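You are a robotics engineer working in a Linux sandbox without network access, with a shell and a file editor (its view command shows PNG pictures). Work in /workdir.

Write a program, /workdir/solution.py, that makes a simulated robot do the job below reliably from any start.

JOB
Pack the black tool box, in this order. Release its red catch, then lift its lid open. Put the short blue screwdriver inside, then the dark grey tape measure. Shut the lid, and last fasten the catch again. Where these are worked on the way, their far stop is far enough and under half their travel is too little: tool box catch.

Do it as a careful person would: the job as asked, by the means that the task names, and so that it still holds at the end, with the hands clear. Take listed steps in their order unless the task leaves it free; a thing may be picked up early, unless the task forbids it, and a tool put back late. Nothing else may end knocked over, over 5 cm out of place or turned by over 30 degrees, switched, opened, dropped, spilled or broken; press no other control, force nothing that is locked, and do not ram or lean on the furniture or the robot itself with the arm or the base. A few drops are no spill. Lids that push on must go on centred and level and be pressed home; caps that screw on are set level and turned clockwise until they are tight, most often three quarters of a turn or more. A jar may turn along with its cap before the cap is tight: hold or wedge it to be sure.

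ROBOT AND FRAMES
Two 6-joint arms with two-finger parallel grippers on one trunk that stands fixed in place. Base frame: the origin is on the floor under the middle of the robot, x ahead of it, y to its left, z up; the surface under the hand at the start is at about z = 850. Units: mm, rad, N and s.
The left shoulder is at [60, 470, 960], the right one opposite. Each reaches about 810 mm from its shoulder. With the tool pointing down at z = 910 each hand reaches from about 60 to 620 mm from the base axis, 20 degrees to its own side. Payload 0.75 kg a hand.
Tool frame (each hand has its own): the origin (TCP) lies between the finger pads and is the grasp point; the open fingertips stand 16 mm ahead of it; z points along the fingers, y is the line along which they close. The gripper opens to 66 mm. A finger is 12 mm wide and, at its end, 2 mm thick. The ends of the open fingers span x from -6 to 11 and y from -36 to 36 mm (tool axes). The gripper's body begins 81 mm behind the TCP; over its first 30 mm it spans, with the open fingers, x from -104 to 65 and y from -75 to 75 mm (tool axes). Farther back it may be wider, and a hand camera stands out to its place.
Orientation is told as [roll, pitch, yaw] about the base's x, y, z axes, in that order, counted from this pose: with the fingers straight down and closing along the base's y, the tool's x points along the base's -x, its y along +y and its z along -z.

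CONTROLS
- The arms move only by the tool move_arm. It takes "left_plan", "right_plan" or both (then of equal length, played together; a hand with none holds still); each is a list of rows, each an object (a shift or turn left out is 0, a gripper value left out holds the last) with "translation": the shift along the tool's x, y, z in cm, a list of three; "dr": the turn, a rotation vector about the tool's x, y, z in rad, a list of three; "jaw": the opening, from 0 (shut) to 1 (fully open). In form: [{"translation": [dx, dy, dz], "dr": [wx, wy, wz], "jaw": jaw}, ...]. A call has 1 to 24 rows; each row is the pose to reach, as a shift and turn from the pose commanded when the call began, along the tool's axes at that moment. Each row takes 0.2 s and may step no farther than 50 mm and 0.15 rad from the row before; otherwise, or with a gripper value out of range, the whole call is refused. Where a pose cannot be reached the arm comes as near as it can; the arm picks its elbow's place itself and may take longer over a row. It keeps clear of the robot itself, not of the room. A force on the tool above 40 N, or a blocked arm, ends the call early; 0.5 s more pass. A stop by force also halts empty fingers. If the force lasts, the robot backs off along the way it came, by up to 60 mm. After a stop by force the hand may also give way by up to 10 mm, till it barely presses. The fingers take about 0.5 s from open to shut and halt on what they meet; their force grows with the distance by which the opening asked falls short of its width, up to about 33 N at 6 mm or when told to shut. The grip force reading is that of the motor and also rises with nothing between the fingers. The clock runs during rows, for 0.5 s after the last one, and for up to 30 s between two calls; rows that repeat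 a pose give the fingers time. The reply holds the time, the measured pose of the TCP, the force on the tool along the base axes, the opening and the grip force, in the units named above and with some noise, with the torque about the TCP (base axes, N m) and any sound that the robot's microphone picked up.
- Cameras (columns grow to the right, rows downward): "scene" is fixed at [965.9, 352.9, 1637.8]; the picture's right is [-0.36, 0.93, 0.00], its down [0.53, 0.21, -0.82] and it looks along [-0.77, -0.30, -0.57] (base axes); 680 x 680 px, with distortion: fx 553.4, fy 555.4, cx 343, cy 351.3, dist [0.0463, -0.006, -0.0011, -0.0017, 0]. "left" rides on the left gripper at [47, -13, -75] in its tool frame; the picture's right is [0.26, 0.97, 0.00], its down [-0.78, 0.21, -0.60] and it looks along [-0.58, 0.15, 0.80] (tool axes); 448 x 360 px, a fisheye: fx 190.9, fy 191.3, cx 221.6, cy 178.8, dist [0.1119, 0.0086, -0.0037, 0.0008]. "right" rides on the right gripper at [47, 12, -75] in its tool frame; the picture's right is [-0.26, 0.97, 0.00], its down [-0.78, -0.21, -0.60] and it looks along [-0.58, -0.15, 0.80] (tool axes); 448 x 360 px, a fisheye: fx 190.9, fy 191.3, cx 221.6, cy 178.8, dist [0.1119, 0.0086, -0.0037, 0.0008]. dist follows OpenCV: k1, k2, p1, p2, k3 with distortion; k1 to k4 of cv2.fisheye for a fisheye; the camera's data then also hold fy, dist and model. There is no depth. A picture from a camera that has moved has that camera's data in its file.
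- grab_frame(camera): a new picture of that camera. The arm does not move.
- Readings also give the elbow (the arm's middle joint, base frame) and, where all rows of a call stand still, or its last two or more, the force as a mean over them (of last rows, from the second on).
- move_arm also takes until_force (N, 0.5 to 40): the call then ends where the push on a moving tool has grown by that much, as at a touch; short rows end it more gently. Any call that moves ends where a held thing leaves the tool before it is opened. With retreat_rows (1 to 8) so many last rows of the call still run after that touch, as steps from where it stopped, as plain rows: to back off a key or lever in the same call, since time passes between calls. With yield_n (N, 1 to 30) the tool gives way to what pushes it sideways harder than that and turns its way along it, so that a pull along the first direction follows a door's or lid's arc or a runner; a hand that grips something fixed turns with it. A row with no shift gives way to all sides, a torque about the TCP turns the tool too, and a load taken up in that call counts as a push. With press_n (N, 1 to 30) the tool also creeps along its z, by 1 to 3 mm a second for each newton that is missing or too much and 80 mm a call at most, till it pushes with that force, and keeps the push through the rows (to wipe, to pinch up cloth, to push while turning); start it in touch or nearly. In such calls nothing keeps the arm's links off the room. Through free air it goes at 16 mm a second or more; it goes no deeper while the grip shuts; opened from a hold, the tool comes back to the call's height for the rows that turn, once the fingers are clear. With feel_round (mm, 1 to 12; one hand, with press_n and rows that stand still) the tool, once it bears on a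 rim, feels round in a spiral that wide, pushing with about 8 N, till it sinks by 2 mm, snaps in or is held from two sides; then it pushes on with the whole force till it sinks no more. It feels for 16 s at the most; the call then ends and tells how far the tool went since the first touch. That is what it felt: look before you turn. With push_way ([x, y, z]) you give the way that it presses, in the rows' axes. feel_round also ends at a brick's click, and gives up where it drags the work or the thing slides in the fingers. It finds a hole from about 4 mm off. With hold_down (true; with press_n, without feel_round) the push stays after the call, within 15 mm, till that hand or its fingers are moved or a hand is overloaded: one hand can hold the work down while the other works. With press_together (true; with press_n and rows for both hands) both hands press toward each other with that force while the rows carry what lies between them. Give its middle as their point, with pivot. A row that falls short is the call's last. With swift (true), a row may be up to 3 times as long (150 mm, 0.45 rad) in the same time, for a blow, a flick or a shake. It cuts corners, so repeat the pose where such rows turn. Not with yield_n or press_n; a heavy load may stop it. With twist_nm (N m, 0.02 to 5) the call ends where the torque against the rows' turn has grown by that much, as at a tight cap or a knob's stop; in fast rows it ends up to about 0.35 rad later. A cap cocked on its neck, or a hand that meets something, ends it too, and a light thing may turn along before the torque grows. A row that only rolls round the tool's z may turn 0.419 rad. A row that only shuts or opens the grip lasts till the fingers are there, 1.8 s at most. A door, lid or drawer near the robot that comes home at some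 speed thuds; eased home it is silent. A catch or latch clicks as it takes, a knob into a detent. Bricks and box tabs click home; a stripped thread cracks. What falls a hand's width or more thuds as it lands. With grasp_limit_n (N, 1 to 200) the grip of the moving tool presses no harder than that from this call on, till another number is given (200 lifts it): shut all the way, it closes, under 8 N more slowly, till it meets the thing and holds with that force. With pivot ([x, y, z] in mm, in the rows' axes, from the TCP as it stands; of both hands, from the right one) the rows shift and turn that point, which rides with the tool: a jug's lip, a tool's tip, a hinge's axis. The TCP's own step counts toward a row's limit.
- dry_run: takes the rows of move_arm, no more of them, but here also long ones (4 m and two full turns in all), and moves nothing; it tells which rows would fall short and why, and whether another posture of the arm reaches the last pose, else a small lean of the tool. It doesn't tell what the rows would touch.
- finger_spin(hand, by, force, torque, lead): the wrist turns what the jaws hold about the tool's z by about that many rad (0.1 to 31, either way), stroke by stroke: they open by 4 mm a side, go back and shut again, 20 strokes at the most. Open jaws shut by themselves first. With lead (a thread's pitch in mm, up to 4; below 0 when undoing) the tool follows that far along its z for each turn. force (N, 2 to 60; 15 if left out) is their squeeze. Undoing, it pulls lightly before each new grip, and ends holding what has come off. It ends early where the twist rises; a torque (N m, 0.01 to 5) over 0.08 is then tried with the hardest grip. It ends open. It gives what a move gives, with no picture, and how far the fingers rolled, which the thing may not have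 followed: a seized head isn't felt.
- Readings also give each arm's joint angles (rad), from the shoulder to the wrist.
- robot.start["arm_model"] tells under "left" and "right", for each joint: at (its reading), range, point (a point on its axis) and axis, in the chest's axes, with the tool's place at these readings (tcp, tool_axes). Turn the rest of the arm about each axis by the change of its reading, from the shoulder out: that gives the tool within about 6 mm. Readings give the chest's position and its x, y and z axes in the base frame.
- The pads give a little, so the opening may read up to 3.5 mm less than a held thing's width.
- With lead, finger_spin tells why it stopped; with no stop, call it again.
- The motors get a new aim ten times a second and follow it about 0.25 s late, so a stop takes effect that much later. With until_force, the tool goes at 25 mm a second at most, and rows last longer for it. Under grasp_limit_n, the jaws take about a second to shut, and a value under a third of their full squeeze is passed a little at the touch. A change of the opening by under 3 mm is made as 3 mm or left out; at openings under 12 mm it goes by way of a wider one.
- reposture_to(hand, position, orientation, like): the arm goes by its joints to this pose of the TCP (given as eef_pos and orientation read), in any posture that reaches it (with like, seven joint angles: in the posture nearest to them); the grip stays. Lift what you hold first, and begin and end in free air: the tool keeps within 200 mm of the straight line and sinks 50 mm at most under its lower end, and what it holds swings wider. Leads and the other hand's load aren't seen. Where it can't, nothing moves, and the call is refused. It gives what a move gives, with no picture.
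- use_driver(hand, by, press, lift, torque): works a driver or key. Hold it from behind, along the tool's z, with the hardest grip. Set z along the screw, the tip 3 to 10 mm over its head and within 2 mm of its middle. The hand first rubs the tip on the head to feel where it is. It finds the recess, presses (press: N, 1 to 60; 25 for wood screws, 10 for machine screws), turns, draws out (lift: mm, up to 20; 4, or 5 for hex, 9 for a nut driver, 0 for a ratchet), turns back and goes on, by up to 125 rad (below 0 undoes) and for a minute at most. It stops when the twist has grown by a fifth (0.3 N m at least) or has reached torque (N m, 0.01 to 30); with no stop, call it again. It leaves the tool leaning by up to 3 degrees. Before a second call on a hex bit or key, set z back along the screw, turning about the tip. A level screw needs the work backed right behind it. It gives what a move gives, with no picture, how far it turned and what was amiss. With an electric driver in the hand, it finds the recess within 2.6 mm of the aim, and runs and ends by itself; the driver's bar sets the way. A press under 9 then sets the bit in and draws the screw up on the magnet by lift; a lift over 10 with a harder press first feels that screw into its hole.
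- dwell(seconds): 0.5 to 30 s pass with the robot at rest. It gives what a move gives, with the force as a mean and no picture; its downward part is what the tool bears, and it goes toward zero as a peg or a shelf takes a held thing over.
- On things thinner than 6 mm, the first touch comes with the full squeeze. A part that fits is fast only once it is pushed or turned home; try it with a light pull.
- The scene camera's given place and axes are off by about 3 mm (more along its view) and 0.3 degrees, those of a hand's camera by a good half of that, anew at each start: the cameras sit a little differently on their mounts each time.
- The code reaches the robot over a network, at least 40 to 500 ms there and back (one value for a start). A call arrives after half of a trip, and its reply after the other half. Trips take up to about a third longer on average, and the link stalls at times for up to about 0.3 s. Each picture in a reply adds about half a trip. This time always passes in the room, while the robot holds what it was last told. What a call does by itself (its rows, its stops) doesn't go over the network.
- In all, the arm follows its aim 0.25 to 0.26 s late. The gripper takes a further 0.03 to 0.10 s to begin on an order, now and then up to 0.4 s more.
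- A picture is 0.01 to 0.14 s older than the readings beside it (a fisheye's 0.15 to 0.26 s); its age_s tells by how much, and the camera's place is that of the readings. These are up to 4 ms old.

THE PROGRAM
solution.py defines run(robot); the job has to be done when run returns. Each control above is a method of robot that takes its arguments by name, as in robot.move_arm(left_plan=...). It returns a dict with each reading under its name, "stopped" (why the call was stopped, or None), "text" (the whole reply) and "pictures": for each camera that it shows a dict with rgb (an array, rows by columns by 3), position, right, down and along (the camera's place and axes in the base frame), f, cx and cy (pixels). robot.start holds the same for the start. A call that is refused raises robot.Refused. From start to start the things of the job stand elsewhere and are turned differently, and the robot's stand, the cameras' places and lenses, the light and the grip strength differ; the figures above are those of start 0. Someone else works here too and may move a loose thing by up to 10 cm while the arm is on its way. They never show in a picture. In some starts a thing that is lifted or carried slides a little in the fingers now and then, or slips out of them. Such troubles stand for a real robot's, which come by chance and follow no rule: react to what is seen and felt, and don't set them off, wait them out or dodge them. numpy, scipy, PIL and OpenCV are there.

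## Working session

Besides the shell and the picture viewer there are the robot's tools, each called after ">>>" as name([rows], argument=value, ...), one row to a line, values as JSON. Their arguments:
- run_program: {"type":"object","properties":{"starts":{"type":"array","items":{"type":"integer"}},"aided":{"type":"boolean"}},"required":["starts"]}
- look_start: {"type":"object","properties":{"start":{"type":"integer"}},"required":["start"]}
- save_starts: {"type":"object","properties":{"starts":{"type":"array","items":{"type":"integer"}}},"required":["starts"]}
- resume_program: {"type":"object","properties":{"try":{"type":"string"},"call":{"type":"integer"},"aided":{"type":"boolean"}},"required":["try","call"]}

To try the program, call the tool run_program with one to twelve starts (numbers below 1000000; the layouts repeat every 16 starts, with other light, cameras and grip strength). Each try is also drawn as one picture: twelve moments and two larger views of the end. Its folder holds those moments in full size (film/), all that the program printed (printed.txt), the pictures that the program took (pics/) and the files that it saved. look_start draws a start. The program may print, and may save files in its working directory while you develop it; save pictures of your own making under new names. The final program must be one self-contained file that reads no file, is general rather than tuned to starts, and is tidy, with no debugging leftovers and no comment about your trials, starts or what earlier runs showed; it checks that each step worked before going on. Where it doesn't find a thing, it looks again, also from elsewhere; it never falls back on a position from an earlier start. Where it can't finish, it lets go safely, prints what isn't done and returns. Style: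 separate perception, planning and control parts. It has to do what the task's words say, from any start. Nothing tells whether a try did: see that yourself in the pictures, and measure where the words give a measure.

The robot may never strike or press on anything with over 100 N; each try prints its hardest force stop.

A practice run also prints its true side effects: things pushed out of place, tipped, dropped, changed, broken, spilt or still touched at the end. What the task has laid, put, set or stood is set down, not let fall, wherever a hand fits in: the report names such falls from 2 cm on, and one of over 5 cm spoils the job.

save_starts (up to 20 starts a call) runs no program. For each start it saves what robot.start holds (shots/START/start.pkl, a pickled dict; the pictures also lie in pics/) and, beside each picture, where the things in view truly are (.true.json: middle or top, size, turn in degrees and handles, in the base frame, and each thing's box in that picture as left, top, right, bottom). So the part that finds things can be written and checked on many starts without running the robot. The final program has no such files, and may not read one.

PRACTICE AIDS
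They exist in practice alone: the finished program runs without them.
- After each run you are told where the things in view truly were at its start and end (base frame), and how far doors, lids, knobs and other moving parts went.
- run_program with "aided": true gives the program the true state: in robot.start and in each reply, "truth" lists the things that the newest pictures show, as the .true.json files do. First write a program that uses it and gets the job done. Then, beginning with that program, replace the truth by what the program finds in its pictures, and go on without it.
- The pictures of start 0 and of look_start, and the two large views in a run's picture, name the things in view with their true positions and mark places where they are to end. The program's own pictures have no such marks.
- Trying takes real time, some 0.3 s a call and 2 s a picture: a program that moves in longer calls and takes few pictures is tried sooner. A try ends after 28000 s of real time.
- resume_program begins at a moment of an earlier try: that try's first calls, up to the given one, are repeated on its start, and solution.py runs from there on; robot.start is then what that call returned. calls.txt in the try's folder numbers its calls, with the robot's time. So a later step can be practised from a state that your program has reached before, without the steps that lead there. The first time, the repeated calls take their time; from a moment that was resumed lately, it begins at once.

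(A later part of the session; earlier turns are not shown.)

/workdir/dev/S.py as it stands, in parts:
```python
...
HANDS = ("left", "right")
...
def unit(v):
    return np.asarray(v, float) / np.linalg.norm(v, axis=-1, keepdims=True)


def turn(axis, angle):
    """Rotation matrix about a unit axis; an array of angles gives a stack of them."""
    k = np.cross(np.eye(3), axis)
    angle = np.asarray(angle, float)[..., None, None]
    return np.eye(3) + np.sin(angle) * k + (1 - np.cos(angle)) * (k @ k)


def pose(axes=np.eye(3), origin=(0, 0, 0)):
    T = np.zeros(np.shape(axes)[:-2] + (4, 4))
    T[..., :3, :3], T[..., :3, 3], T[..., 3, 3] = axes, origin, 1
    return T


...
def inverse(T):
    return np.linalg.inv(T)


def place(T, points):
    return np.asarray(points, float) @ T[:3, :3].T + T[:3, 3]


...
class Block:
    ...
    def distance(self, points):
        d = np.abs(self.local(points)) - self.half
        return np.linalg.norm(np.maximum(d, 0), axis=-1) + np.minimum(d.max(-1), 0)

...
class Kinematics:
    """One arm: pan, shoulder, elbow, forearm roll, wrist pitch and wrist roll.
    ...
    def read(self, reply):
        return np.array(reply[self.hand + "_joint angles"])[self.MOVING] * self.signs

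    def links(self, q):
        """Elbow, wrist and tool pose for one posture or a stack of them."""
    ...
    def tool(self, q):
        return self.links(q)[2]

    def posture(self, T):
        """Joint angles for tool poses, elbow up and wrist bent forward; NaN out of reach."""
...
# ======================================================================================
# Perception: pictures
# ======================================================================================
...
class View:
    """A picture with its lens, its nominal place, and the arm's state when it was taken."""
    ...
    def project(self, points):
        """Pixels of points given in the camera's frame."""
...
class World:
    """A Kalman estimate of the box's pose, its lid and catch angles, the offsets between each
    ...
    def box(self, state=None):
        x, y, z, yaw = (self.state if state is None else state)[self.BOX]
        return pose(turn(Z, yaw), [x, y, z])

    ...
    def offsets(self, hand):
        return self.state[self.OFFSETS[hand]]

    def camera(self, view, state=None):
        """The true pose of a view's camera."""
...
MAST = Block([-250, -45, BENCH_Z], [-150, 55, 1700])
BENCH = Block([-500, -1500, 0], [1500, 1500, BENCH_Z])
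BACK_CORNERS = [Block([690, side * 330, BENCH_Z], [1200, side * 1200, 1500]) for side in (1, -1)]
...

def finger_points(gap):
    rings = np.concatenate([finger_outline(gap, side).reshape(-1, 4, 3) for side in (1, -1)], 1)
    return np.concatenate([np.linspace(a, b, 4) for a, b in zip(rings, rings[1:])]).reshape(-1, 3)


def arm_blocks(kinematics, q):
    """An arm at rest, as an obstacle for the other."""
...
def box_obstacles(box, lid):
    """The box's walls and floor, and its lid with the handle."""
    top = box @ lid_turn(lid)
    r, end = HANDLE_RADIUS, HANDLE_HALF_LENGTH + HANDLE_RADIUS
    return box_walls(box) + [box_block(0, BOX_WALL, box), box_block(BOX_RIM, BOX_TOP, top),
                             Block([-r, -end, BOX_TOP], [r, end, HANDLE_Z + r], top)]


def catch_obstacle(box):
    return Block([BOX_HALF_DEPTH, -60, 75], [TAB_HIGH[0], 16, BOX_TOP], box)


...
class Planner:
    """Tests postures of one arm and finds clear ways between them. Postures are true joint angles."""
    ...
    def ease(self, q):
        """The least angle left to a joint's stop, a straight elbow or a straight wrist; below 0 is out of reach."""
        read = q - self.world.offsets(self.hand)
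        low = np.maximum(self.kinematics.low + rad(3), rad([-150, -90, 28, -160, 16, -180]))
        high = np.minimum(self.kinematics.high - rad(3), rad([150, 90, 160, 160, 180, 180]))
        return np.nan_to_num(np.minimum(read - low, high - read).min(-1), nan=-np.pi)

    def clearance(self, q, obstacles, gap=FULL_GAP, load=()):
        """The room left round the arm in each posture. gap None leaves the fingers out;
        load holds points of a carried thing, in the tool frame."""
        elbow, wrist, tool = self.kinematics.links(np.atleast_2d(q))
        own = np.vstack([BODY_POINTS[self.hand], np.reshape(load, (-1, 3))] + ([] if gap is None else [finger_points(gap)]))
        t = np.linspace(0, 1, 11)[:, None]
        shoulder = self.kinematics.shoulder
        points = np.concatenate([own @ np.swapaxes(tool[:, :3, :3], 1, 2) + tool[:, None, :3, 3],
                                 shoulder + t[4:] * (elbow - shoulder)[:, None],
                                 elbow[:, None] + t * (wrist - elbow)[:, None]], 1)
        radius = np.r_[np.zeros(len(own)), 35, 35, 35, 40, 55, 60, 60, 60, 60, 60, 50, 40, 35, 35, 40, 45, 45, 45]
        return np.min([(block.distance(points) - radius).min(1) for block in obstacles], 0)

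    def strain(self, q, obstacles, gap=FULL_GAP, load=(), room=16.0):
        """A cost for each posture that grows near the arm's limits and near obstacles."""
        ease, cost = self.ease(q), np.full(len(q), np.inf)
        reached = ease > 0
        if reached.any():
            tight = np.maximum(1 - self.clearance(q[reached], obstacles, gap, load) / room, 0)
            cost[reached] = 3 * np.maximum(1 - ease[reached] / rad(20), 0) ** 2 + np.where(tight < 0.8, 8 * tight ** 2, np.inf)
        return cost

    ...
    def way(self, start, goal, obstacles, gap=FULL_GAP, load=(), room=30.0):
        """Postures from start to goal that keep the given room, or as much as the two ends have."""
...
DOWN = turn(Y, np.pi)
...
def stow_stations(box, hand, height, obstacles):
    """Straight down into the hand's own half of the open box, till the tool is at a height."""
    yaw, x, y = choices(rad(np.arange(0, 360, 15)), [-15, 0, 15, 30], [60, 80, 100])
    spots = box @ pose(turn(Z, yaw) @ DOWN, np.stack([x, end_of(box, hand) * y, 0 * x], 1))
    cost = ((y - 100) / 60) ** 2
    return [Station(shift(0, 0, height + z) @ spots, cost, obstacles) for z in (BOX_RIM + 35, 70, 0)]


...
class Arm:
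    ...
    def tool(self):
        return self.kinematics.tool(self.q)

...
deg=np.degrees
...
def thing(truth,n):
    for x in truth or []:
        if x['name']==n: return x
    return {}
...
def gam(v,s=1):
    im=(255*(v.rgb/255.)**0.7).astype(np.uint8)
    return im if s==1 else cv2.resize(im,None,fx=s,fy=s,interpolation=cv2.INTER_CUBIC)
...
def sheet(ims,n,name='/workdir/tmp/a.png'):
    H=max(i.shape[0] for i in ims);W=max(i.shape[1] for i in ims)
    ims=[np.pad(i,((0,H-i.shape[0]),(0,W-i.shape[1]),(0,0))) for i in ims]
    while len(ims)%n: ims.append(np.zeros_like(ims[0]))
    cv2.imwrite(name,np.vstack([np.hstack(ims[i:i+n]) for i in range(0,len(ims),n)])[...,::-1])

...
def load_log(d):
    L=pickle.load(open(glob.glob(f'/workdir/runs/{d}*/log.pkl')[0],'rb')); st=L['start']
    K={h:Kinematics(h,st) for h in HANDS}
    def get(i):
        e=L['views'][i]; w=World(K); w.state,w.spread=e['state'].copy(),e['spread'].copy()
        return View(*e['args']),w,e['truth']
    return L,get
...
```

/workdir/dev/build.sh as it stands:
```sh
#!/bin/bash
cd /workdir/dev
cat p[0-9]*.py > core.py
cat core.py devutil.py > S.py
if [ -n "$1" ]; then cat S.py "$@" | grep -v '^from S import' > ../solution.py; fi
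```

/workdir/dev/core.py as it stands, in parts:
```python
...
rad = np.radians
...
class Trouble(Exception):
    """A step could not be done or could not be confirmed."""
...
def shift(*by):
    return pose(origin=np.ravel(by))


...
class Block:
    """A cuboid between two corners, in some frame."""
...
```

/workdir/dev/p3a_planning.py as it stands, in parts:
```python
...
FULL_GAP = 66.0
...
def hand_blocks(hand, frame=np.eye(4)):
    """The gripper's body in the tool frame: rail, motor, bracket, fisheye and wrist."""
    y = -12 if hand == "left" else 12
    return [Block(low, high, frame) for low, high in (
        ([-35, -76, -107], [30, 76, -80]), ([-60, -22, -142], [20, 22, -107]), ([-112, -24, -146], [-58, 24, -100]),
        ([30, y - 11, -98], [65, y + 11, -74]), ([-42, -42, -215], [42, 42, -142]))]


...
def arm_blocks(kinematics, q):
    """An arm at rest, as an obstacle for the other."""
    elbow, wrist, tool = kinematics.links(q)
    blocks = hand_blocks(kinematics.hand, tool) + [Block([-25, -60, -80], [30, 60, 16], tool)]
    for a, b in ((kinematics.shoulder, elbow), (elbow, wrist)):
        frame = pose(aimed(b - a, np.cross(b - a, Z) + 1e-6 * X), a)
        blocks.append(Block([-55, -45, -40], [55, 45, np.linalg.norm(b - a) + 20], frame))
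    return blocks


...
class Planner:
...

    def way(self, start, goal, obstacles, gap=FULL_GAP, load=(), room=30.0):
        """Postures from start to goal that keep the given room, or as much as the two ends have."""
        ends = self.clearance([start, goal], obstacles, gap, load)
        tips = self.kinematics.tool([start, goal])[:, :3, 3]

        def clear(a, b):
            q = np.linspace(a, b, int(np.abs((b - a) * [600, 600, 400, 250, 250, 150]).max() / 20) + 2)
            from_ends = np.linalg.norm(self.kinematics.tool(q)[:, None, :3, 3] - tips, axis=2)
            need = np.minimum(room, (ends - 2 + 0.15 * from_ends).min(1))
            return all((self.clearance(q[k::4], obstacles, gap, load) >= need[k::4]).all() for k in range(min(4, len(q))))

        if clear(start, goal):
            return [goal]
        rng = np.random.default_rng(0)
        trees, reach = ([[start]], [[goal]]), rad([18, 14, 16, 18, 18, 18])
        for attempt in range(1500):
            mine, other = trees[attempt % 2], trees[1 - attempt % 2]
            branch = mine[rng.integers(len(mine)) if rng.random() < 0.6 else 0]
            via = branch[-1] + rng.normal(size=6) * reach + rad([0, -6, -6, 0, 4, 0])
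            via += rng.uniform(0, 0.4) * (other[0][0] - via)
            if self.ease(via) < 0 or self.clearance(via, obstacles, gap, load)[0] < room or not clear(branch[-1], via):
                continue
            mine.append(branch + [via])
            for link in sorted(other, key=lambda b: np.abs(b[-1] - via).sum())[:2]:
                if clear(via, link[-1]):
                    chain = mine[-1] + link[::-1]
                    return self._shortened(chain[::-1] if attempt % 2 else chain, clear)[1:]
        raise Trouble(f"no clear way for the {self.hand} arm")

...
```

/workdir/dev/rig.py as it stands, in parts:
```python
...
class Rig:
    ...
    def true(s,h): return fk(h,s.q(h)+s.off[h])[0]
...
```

View /workdir/tmp/a.png

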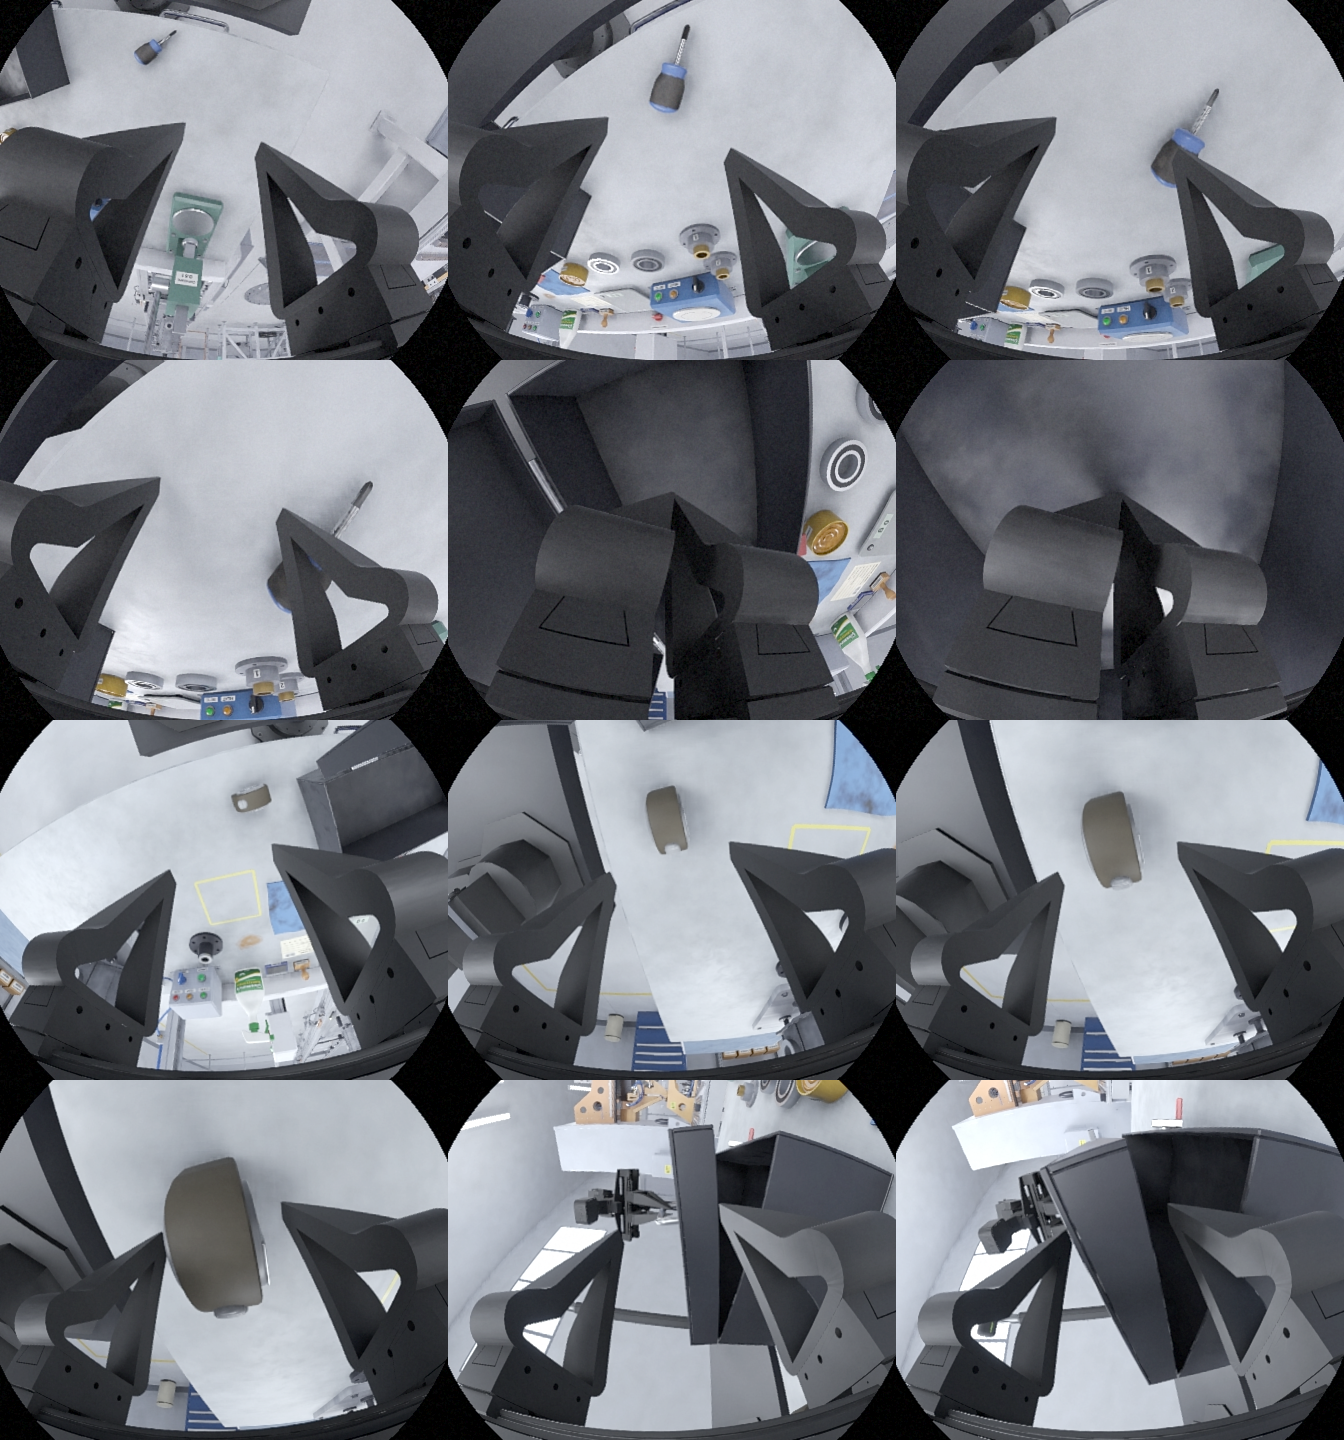

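```bash
cd /workdir/dev; cat > t.py <<'E'
from S import *
L,get=load_log('008_start0')
v,w,t=get(30); K=w.kinematics; h='right'; P=Planner(K[h],w); B=w.box()
obs=box_obstacles(B,w.lid)
for st in stow_stations(B,h,47,obs):
    q=K[h].posture(st.poses); e=deg(P.ease(q)); c=np.array([b for b in [P.clearance(q,[o],40) for o in obs]])
    i=np.argsort(-np.delete(c,4,0).min(0))[:3]
    for k in i: print((inverse(B)@st.poses[k])[:3,[0,3]].T.round(2).tolist(),e[k].round(),deg(q[k]).round(),c[:,k].round())
L,get=load_log('008_start11')
v,w,t=get(13); K=w.kinematics; h='left'; P=Planner(K[h],w); B=w.box(); q=v.q+w.offsets(h)
obs=box_obstacles(B,w.lid)+[MAST,BENCH]+BACK_CORNERS
print(deg(q).round(),deg(P.ease(q)),[P.clearance(q,[o]).round()[0] for o in obs])
E
python3 t.py
```

```text
[[-0.71, -0.71, -0.0], [-15.0, -100.0, 202.0]] 33.0 [ 44.   9.  80.   0.  91. -16.] [115.  89. 271. 100. 183.  39.  96.]
[[-0.5, -0.87, -0.0], [-15.0, -100.0, 202.0]] 33.0 [ 44.   9.  80.   0.  91. -31.] [112.  88. 262. 102. 183.  39.  94.]
[[-0.26, 0.97, -0.0], [-15.0, -100.0, 202.0]] 33.0 [ 44.   9.  80.  -0.  91. 104.] [111.  88. 276. 110. 183.  39.  94.]
[[-0.71, -0.71, -0.0], [-15.0, -100.0, 117.0]] 49.0 [ 44.  11.  94.   0.  75. -16.] [ 76.  45. 223.  59.  98.   7.  68.]
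[[-0.5, -0.87, -0.0], [-15.0, -100.0, 117.0]] 49.0 [ 44.  11.  94.   0.  75. -31.] [ 73.  44. 212.  63.  98.   7.  66.]
[[-0.26, -0.97, -0.0], [-15.0, -100.0, 117.0]] 49.0 [ 44.  11.  94.   0.  75. -46.] [ 73.  45. 207.  70.  98.   7.  71.]
[[-0.71, -0.71, -0.0], [0.0, -100.0, 47.0]] 47.0 [ 43.  18.  98.   0.  64. -17.] [ 20.  23. 203.  23.  28. -26.  94.]
[[-0.5, -0.87, -0.0], [0.0, -100.0, 47.0]] 47.0 [ 43.  18.  98.   0.  64. -32.] [ 15.  18. 190.  34.  28. -26.  94.]
[[-0.0, -1.0, -0.0], [0.0, -100.0, 47.0]] 47.0 [ 43.  18.  98.   0.  64. -62.] [ 22.  22. 187.  32.  28. -26.  94.]
[ -11.   53.   59. -124.   85.  -78.] 14.173263993456157 [np.float64(187.0), np.float64(71.0), np.float64(437.0), np.float64(71.0), np.float64(106.0), np.float64(29.0), np.float64(158.0), np.float64(472.0), np.float64(53.0), np.float64(29.0), np.float64(508.0)]
```

```bash
cd /workdir/dev; cat > t.py <<'E'
from S import *
# resample scene pictures onto the arm's own plane (side view) or the forearm's top plane
def flat(s,h,top):
    st=pickle.load(open(f'../shots/{s}/start.pkl','rb')); K={k:Kinematics(k,st) for k in HANDS}; w=World(K); v=View('scene',st['pictures']['scene'])
    q=K[h].read(st); e,wr,T=K[h].links(q); a=unit(wr-e); lat=unit(np.cross(Z,a)); up=np.cross(a,lat)
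    look=unit((e+wr)/2-v.frame[:3,3]); b=lat if top else up; n=up if top else lat
    i,j=np.meshgrid(np.arange(-90,420,.8),np.arange(130,-130,-.8)); p=e+i[...,None]*a+j[...,None]*b
    px=v.project(place(inverse(v.frame),p)).astype(np.float32)
    vis=((px[...,0]>0)&(px[...,0]<680)&(px[...,1]>0)&(px[...,1]<680))[120:200,100:450].mean()
    im=cv2.remap((255*(v.rgb/255)**.55).astype(np.uint8),px[...,0],px[...,1],cv2.INTER_CUBIC)
    for x in range(0,301,50):
        for y in range(-60,61,20): cv2.circle(im,(int((x+90)/.8),int((130-y)/.8)),2,(255,0,0) if y else (0,255,0),-1)
    ang=deg(np.arctan2(abs(look@b),abs(look@n)))
    cv2.putText(im,f'{s}{h[0]} {"top" if top else "side"} off {ang:.0f}',(5,20),0,.6,(255,255,0),2)
    return ang+200*(vis<.9),im
ims=[]
for top in (0,1):
    r=sorted([flat(s,h,top) for s in range(16) for h in HANDS],key=lambda x:x[0]); ims+=[x[1] for x in r[:4]]
sheet(ims,2)
E
python3 t.py
```

```text
(no output)
```

View /workdir/tmp/a.png

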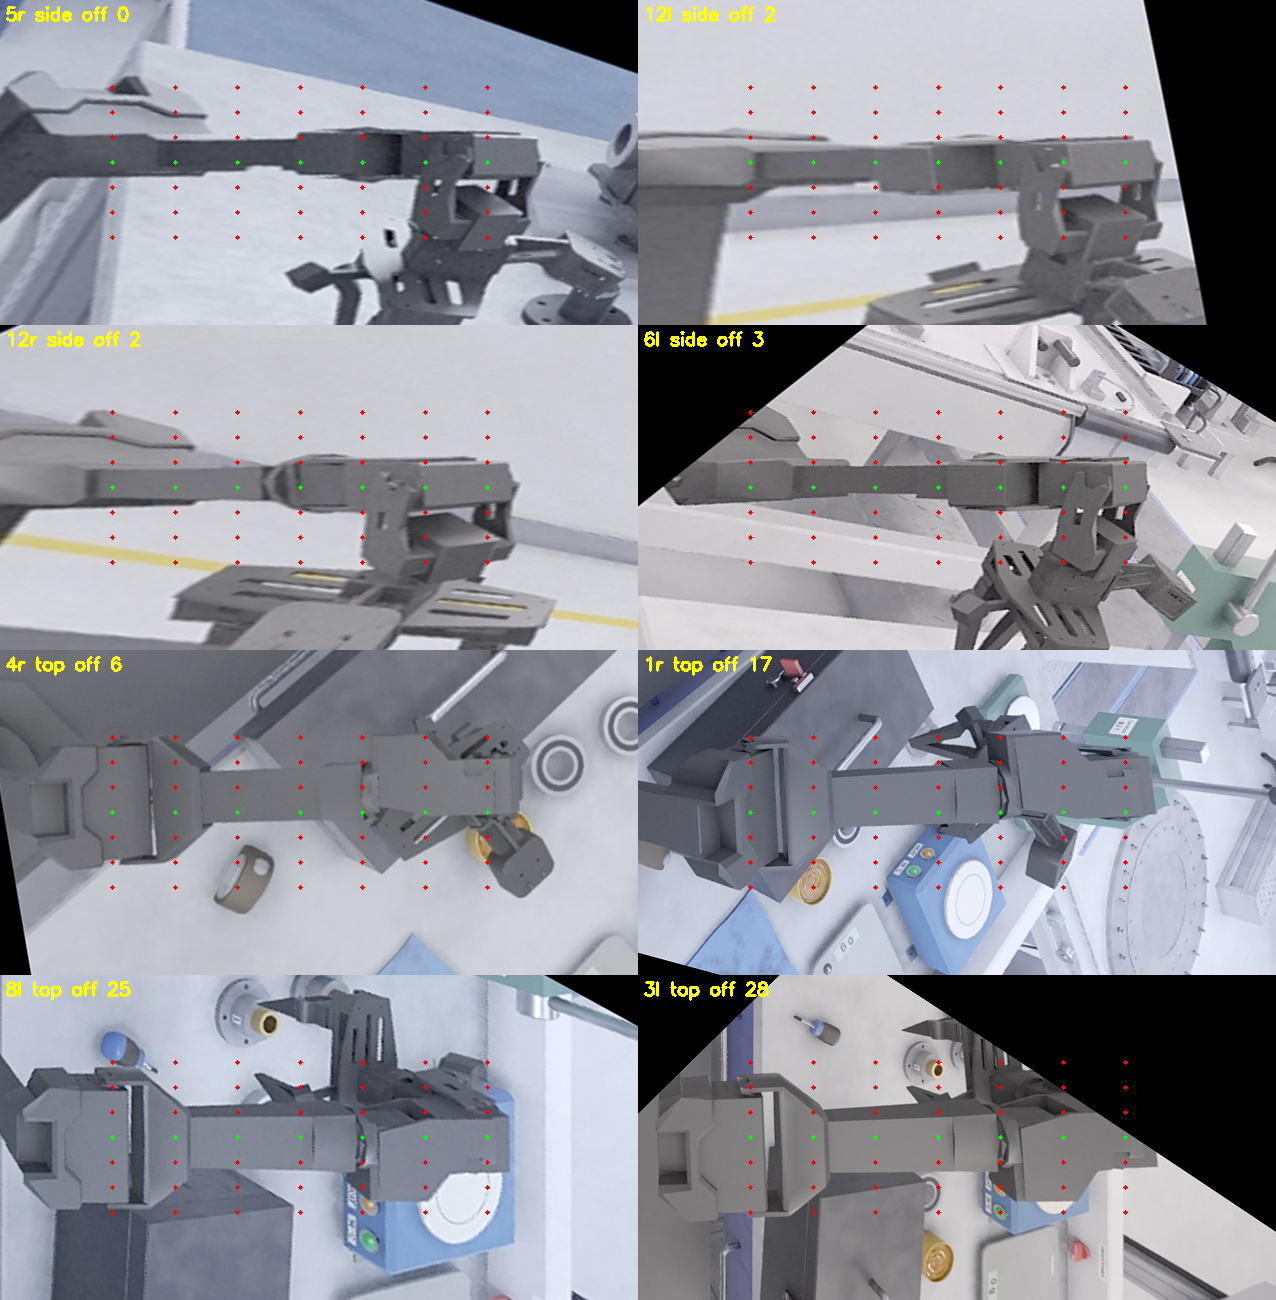

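```bash
cd /workdir/dev; python3 - <<'E'
s=open('p3a_planning.py').read()
old=s[s.index("        t = np.linspace(0, 1, 11)[:, None]"):s.index("    def strain(")]
new='''        across = unit(np.cross(Z, wrist - self.kinematics.shoulder))
        upper, fore, sideways, radius = LINK_BALLS.T[:, :, None]
        balls = (elbow[:, None] + upper * (self.kinematics.shoulder - elbow)[:, None]
                 + fore * (wrist - elbow)[:, None] + sideways * across[:, None])
        points = np.concatenate([own @ np.swapaxes(tool[:, :3, :3], 1, 2) + tool[:, None, :3, 3], balls], 1)
        radius = np.r_[np.zeros(len(own)), radius[:, 0]]
        return np.min([(block.distance(points) - radius).min(1) for block in obstacles], 0)

'''
s=s.replace(old,new)
s=s.replace('''def finger_points(gap):''','''# Balls that cover the arm: share of the way from the elbow to the shoulder and to the wrist, side offset, radius.
LINK_BALLS = np.array([(t, 0, 0, 35) for t in (0.3, 0.4, 0.5, 0.6)] + [(0.2, 0, 0, 45), (0, -0.17, 0, 50)]
                      + [(0, t, side, 21) for t in (-0.08, 0, 0.08, 0.16) for side in (-31, 0, 31)]
                      + [(0, t, 0, 23) for t in np.arange(0.24, 0.67, 0.06)]
                      + [(0, t, 0, 43) for t in (0.75, 0.87)] + [(0, 1, 0, 34)])


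def finger_points(gap):''')
open('p3a_planning.py','w').write(s)
E
./build.sh; cat > t.py <<'E'
from S import *
L,get=load_log('008_start11')
v,w,t=get(13); K=w.kinematics; h='left'; P=Planner(K[h],w); B=w.box(); q=v.q+w.offsets(h)
qo=K['right'].read(L['calls'][-1][2])
obs=box_obstacles(B,w.lid)+[MAST,BENCH]+BACK_CORNERS+arm_blocks(K['right'],qo)+[catch_obstacle(B)]
goal=K[h].posture(pose(DOWN,[300,470,1190]))
print(deg(goal).round(),P.clearance([q,goal],obs))
print(P.clearance(np.linspace(q,goal,20),obs).round())
t=time.time();r=P.way(q,goal,obs);print(deg(r).round(),time.time()-t)
E
python3 t.py
```

```text
[  0. -17.  83.  -0. 115.   0.] [ 28.75925223 196.6263952 ]
[ 29.  21.  20.  29.  48.  63.  68.  73.  79.  88. 100. 113. 129. 146. 165. 186. 197. 197. 197. 197.]Traceback (most recent call last):
  File "/workdir/dev/t.py", line 9, in <module>
    t=time.time();r=P.way(q,goal,obs);print(deg(r).round(),time.time()-t)
                    ~~~~~^^^^^^^^^^^^
  File "/workdir/dev/S.py", line 685, in way
    raise Trouble(f"no clear way for the {self.hand} arm")
S.Trouble: no clear way for the left arm
```

```bash
cd /workdir/dev; python3 - <<'E'
s=open('p3a_planning.py').read()
s=s[:s.index("    def way(self")]
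s+='''    def way(self, start, goal, obstacles, gap=FULL_GAP, load=()):
        """Postures from start to goal with good room round the arm, or as much as the two ends have."""
        ends = self.clearance([start, goal], obstacles, gap, load)
        tips = self.kinematics.tool([start, goal])[:, :3, 3]
        for room, slack in ((30, 3), (15, 6)):
            def clear(a, b):
                q = np.linspace(a, b, int(np.abs((b - a) * [600, 600, 400, 250, 250, 150]).max() / 15) + 2)
                from_ends = np.linalg.norm(self.kinematics.tool(q)[:, None, :3, 3] - tips, axis=2)
                need = np.minimum(room, (ends - slack + 0.15 * np.maximum(from_ends - 30, 0)).min(1))
                return all((self.clearance(q[k::4], obstacles, gap, load) >= need[k::4]).all()
                           for k in range(min(4, len(q))))

            chain = [start, goal] if clear(start, goal) else self._search(start, goal, clear)
            if chain:
                return self._tightened(chain, clear)[1:]
        raise Trouble(f"no clear way for the {self.hand} arm")

    def _search(self, start, goal, clear):
        """Grows a tree of clear moves from either end until the two can be joined."""
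        rng, trees = np.random.default_rng(0), ([[start]], [[goal]])
        for attempt in range(400):
            mine, theirs = trees[attempt % 2], trees[1 - attempt % 2]
            branch = mine[rng.integers(len(mine))]
            step = rng.normal(size=6) * rad([18, 14, 16, 18, 18, 18]) + rad([0, -8, -6, 0, 4, 0])
            via = branch[-1] + rng.uniform(0.3, 1) * (step + rng.uniform(0, 0.4) * (theirs[0][0] - branch[-1]))
            if self.ease(via) > 0 and clear(via, branch[-1]):
                mine.append(branch + [via])
                for twig in sorted(theirs, key=lambda b: np.abs(b[-1] - via).sum())[:2]:
                    if clear(via, twig[-1]):
                        chain = mine[-1] + twig[::-1]
                        return chain[::-1] if attempt % 2 else chain
        return None

    @staticmethod
    def _tightened(chain, clear):
        """Drops the corners of a way that aren't needed and draws the others in."""
        for _ in range(4):
            for k in range(len(chain) - 2, 0, -1):
                before, after = chain[k - 1], chain[k + 1]
                nearer = 0.7 * chain[k] + 0.15 * (before + after)
                if clear(before, after):
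                    del chain[k]
                elif clear(before, nearer) and clear(nearer, after):
                    chain[k] = nearer
        return chain


'''
s=s.replace('''    blocks = hand_blocks(kinematics.hand, tool) + [Block([-25, -60, -80], [30, 60, 16], tool)]
''','''    blocks = hand_blocks(kinematics.hand, tool) + [Block([-25, -60, -80], [30, 60, 16], tool),
                                                   Block([-75, -75, -110], [75, 75, 30], shift(kinematics.shoulder))]
''').replace("Block([-55, -45, -40], [55, 45, np","Block([-50, -40, -60], [50, 40, np")
open('p3a_planning.py','w').write(s)
E
./build.sh; python3 t.py
```

```text
[  0. -17.  83.  -0. 115.   0.] [ 28.75925223 196.6263952 ]
[ 29.  21.  20.  29.  48.  63.  68.  73.  79.  88. 100. 113. 129. 146. 165. 186. 197. 197. 197. 197.]
[[  0. -17.  83.  -0. 115.   0.]] 5.857546806335449
```

```bash
cd /workdir/dev; cat > t.py <<'E'
from S import *
L,get=load_log('008_start0')
def flat(v,w,T,b,rng=75,s=4):
    i,j=np.meshgrid(np.arange(-rng,rng,1/s),np.arange(45,-45,-1/s)); p=T[:3,3]+i[...,None]*T[:3,0]+j[...,None]*b
    px=v.project(place(inverse(w.camera(v)),p)).astype(np.float32)
    im=cv2.remap(gam(v),px[...,0],px[...,1],cv2.INTER_CUBIC)
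    for x in range(-70,71,10):
        for y in range(-40,41,10): cv2.circle(im,(int((x+rng)*s),int((45-y)*s)),2 if x*y==0 else 1,(255,0,0),-1)
    return im
ims=[]
for i,n in ((18,'stubby screwdriver'),(19,'stubby screwdriver'),(27,'tape measure'),(28,'tape measure'),(25,'tape measure'),(10,'tape measure')):
    v,w,t=get(i); x=thing(t,n)
    if not x: continue
    T=pose(turn(Z,rad(x['yaw'])),x['centre']); ray=unit(T[:3,3]-w.camera(v)[:3,3]); b=unit(np.cross(T[:3,0],ray)); print(i,x,ray@T[:3,:3])
    ims.append(flat(v,w,T,b))
sheet(ims,2)
E
python3 t.py
```

```text
18 {'name': 'stubby screwdriver', 'centre': [274.0, 339.0, 866.0], 'size': [95.0, 36.0, 33.0], 'yaw': 138.0, 'tilt': 0, 'foot_top_z': [850.0, 883.0], 'handles': [[293.0, 321.0, 866.0]]} [-0.09700936 -0.0556684  -0.99372542]
19 {'name': 'stubby screwdriver', 'centre': [345.0, 368.0, 866.0], 'size': [95.0, 36.0, 33.0], 'yaw': 128.0, 'tilt': 22, 'foot_top_z': [844.0, 889.0], 'handles': [[361.0, 348.0, 866.0]]} [-0.22415583 -0.52087407 -0.82367735]
27 {'name': 'tape measure', 'centre': [317.0, -409.0, 883.0], 'size': [72.0, 32.0, 67.0], 'yaw': -82.0, 'tilt': 1, 'foot_top_z': [850.0, 917.0]} [ 0.22073923 -0.05720723 -0.9736537 ]
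28 {'name': 'tape measure', 'centre': [317.0, -409.0, 883.0], 'size': [72.0, 32.0, 67.0], 'yaw': -82.0, 'tilt': 1, 'foot_top_z': [850.0, 917.0]} [ 0.31253437 -0.07367585 -0.94704495]
25 {'name': 'tape measure', 'centre': [317.0, -409.0, 883.0], 'size': [72.0, 32.0, 67.0], 'yaw': -82.0, 'tilt': 1, 'foot_top_z': [850.0, 917.0]} [-0.10087273  0.18670378 -0.97722382]
10 {'name': 'tape measure', 'centre': [317.0, -409.0, 883.0], 'size': [72.0, 32.0, 67.0], 'yaw': -82.0, 'tilt': 1, 'foot_top_z': [850.0, 917.0]} [-0.05506899 -0.74535064 -0.66439433]
```

View /workdir/tmp/a.png

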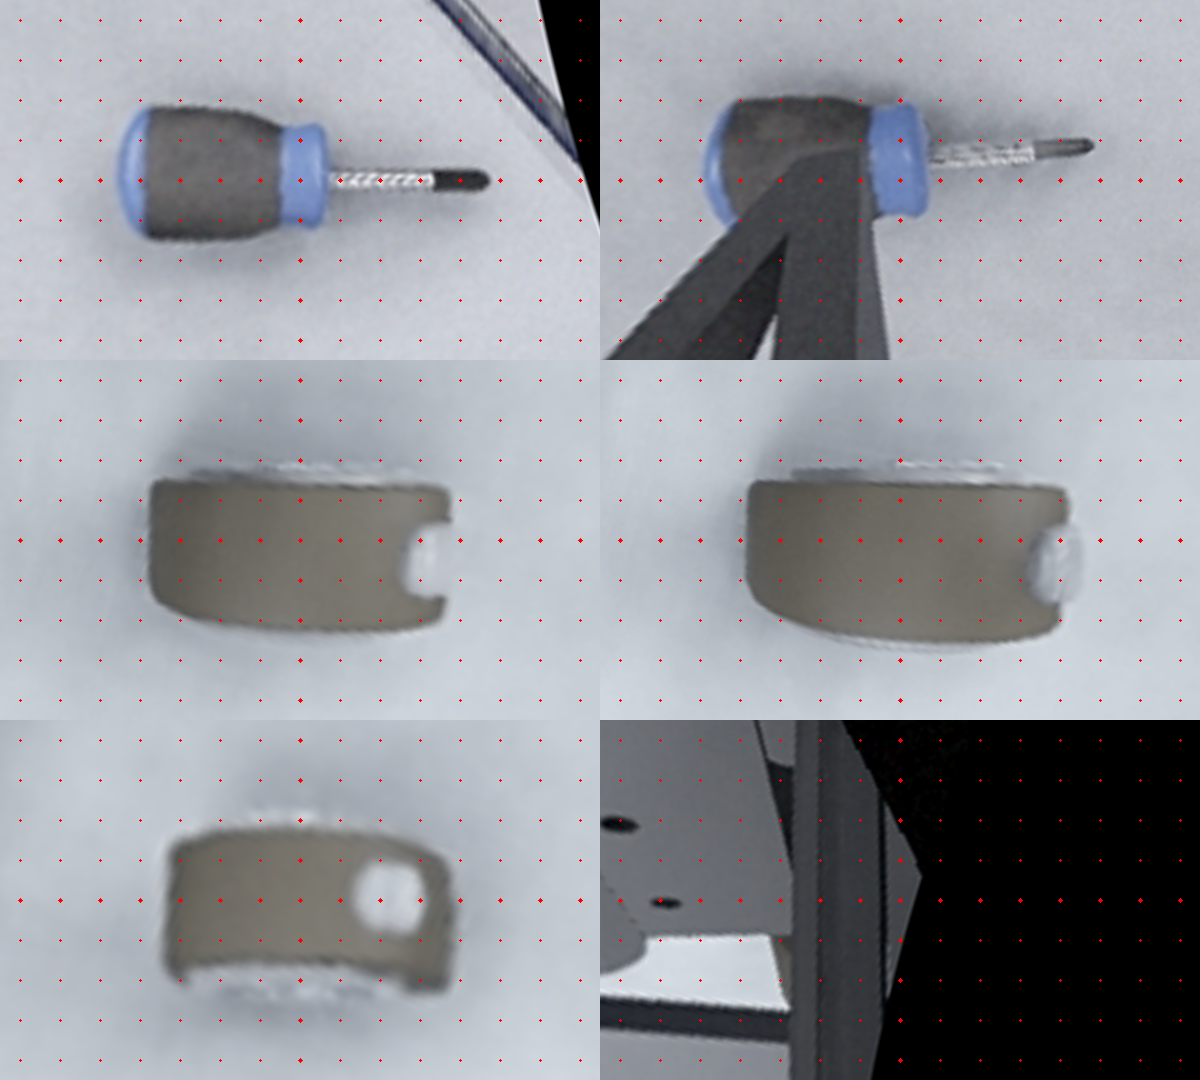

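```bash
cd /workdir/dev; cat > t.py <<'E'
from S import *
ims=[]
for s in range(16):
    st=pickle.load(open(f'../shots/{s}/start.pkl','rb'))
    for c in ('right','left','scene'):
        rgb=st['pictures'][c]['rgb'].astype(np.float32); th=json.load(open(f'../shots/{s}/pics/000_{c}.true.json'))['things']
        lg=np.log(ndimage.gaussian_filter(rgb,(0.8,0.8,0))+10); ok=rgb.mean(2)>12
        warm=lg[...,0]-lg[...,2]; gr=lg[...,1]-(lg[...,0]+lg[...,2])/2; w0=np.median(warm[ok]); g0=np.median(gr[ok]); br=np.percentile(rgb.mean(2),80)
        for n in ('tape measure','stubby screwdriver'):
            t=thing(th,n)
            if not t or (c=='scene'): continue
            l,u,r,b=np.clip(t['box'],0,None); sl=np.s_[u:b,l:r]
            if rgb[sl].size<100: continue
            W=warm[sl]-w0; k=W>np.percentile(W,75) if n[0]=='t' else W<np.percentile(W,6)
            print(s,c,n[:4],f'w0 {w0:.2f} g0 {g0:.2f} br {br:.0f} | warm {np.median(W[k]):.2f} green {np.median(gr[sl][k]-g0):.2f} rel {np.median(rgb[sl][k])/br:.2f} | bright w {np.median(warm[rgb.mean(2)>br])-w0:.2f} dark w {np.median(warm[ok&(rgb.mean(2)<.3*br)])-w0:.2f} sd {np.std(warm[ok&(rgb.mean(2)<.3*br)]):.3f}')
        if c=='right' and s<12: ims.append(cv2.applyColorMap(np.clip(128+(warm-w0)*400,0,255).astype(np.uint8),cv2.COLORMAP_JET)[...,::-1])
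sheet(ims,3)
E
python3 t.py
```

```text
0 right tape w0 -0.11 g0 -0.01 br 224 | warm 0.22 green 0.04 rel 0.39 | bright w 0.03 dark w -0.00 sd 0.034
0 right stub w0 -0.11 g0 -0.01 br 224 | warm 0.02 green 0.01 rel 0.43 | bright w 0.03 dark w -0.00 sd 0.034Traceback (most recent call last):
  File "/workdir/dev/t.py", line 12, in <module>
    l,u,r,b=np.clip(t['box'],0,None); sl=np.s_[u:b,l:r]
                    ~^^^^^^^
KeyError: 'box'
```

View /workdir/tmp/a.png

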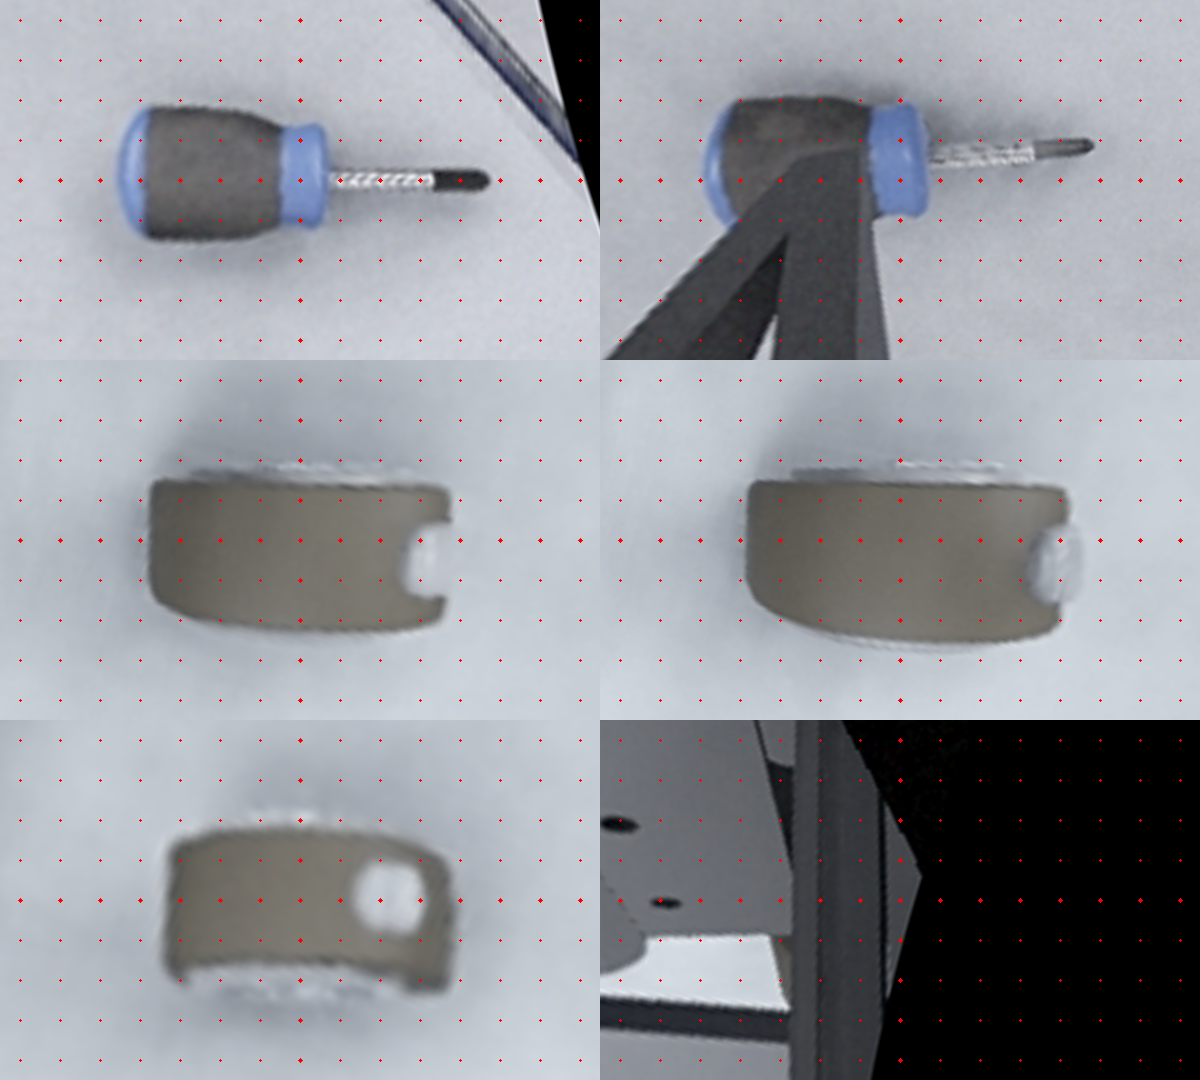

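```bash
cd /workdir/dev; sed -i "s/if not t or (c=='scene'): continue/if 'box' not in t or c!=('right' if n[0]=='t' else 'left'): continue/" t.py; python3 t.py
```

```text
0 right tape w0 -0.11 g0 -0.01 br 224 | warm 0.22 green 0.04 rel 0.39 | bright w 0.03 dark w -0.00 sd 0.034
0 left stub w0 -0.09 g0 -0.02 br 163 | warm -0.48 green -0.07 rel 0.52 | bright w 0.01 dark w -0.02 sd 0.046
1 right tape w0 -0.17 g0 -0.07 br 167 | warm 0.18 green 0.03 rel 0.51 | bright w 0.07 dark w -0.01 sd 0.030
1 left stub w0 -0.17 g0 -0.03 br 189 | warm -0.50 green -0.07 rel 0.47 | bright w 0.02 dark w -0.07 sd 0.037
2 right tape w0 -0.18 g0 -0.06 br 204 | warm 0.17 green 0.03 rel 0.37 | bright w 0.06 dark w -0.01 sd 0.026
2 left stub w0 -0.16 g0 -0.04 br 184 | warm -0.72 green -0.07 rel 0.45 | bright w 0.02 dark w -0.05 sd 0.036
3 right tape w0 -0.04 g0 -0.02 br 177 | warm 0.15 green 0.02 rel 0.43 | bright w 0.01 dark w -0.01 sd 0.035
3 left stub w0 -0.03 g0 -0.02 br 196 | warm -0.42 green -0.07 rel 0.60 | bright w 0.01 dark w -0.00 sd 0.035
4 right tape w0 -0.04 g0 -0.01 br 175 | warm 0.19 green 0.03 rel 0.43 | bright w 0.02 dark w -0.01 sd 0.038
4 left stub w0 -0.09 g0 -0.03 br 170 | warm -0.61 green -0.09 rel 0.43 | bright w 0.02 dark w -0.02 sd 0.038
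5 right tape w0 -0.23 g0 -0.04 br 163 | warm 0.18 green 0.03 rel 0.37 | bright w 0.07 dark w -0.02 sd 0.034
5 left stub w0 -0.13 g0 -0.04 br 180 | warm -0.42 green -0.07 rel 0.48 | bright w 0.02 dark w -0.07 sd 0.028
6 left stub w0 -0.08 g0 -0.02 br 176 | warm -0.27 green -0.06 rel 0.40 | bright w 0.01 dark w -0.00 sd 0.030
7 right tape w0 -0.07 g0 -0.04 br 166 | warm 0.12 green 0.02 rel 0.25 | bright w 0.03 dark w -0.01 sd 0.035
7 left stub w0 -0.03 g0 -0.03 br 159 | warm -0.52 green -0.09 rel 0.50 | bright w 0.02 dark w -0.02 sd 0.027
8 right tape w0 -0.16 g0 -0.05 br 193 | warm 0.15 green 0.02 rel 0.42 | bright w 0.02 dark w -0.07 sd 0.037
8 left stub w0 -0.13 g0 -0.05 br 203 | warm -0.70 green -0.06 rel 0.48 | bright w 0.02 dark w -0.07 sd 0.035
9 right tape w0 -0.11 g0 -0.03 br 175 | warm 0.17 green 0.01 rel 0.34 | bright w 0.01 dark w -0.02 sd 0.037
9 left stub w0 -0.07 g0 -0.04 br 185 | warm -0.44 green -0.07 rel 0.51 | bright w 0.01 dark w -0.02 sd 0.039
10 right tape w0 -0.12 g0 -0.04 br 206 | warm 0.13 green 0.01 rel 0.39 | bright w 0.01 dark w -0.04 sd 0.035
10 left stub w0 -0.09 g0 -0.06 br 189 | warm -0.41 green -0.06 rel 0.51 | bright w 0.03 dark w -0.01 sd 0.039
11 right tape w0 -0.07 g0 -0.01 br 199 | warm 0.22 green 0.03 rel 0.41 | bright w 0.01 dark w -0.01 sd 0.036
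11 left stub w0 -0.01 g0 -0.03 br 184 | warm -0.71 green -0.08 rel 0.41 | bright w 0.01 dark w -0.00 sd 0.029
12 right tape w0 -0.07 g0 -0.03 br 163 | warm 0.16 green 0.02 rel 0.37 | bright w 0.02 dark w -0.01 sd 0.028
12 left stub w0 -0.06 g0 -0.03 br 205 | warm -0.61 green -0.07 rel 0.51 | bright w 0.01 dark w -0.02 sd 0.027
13 right tape w0 -0.01 g0 -0.03 br 175 | warm 0.22 green 0.03 rel 0.42 | bright w 0.01 dark w 0.00 sd 0.033
13 left stub w0 -0.08 g0 -0.02 br 159 | warm -0.46 green -0.08 rel 0.49 | bright w 0.01 dark w -0.01 sd 0.037
14 right tape w0 -0.17 g0 -0.03 br 175 | warm 0.21 green 0.03 rel 0.25 | bright w 0.03 dark w -0.01 sd 0.025
14 left stub w0 -0.05 g0 -0.04 br 174 | warm -0.69 green -0.08 rel 0.44 | bright w 0.02 dark w -0.01 sd 0.027
15 right tape w0 -0.23 g0 -0.03 br 170 | warm 0.16 green 0.02 rel 0.42 | bright w 0.03 dark w -0.07 sd 0.045
15 left stub w0 -0.18 g0 -0.05 br 190 | warm -0.45 green -0.06 rel 0.56 | bright w 0.07 dark w -0.02 sd 0.031
```

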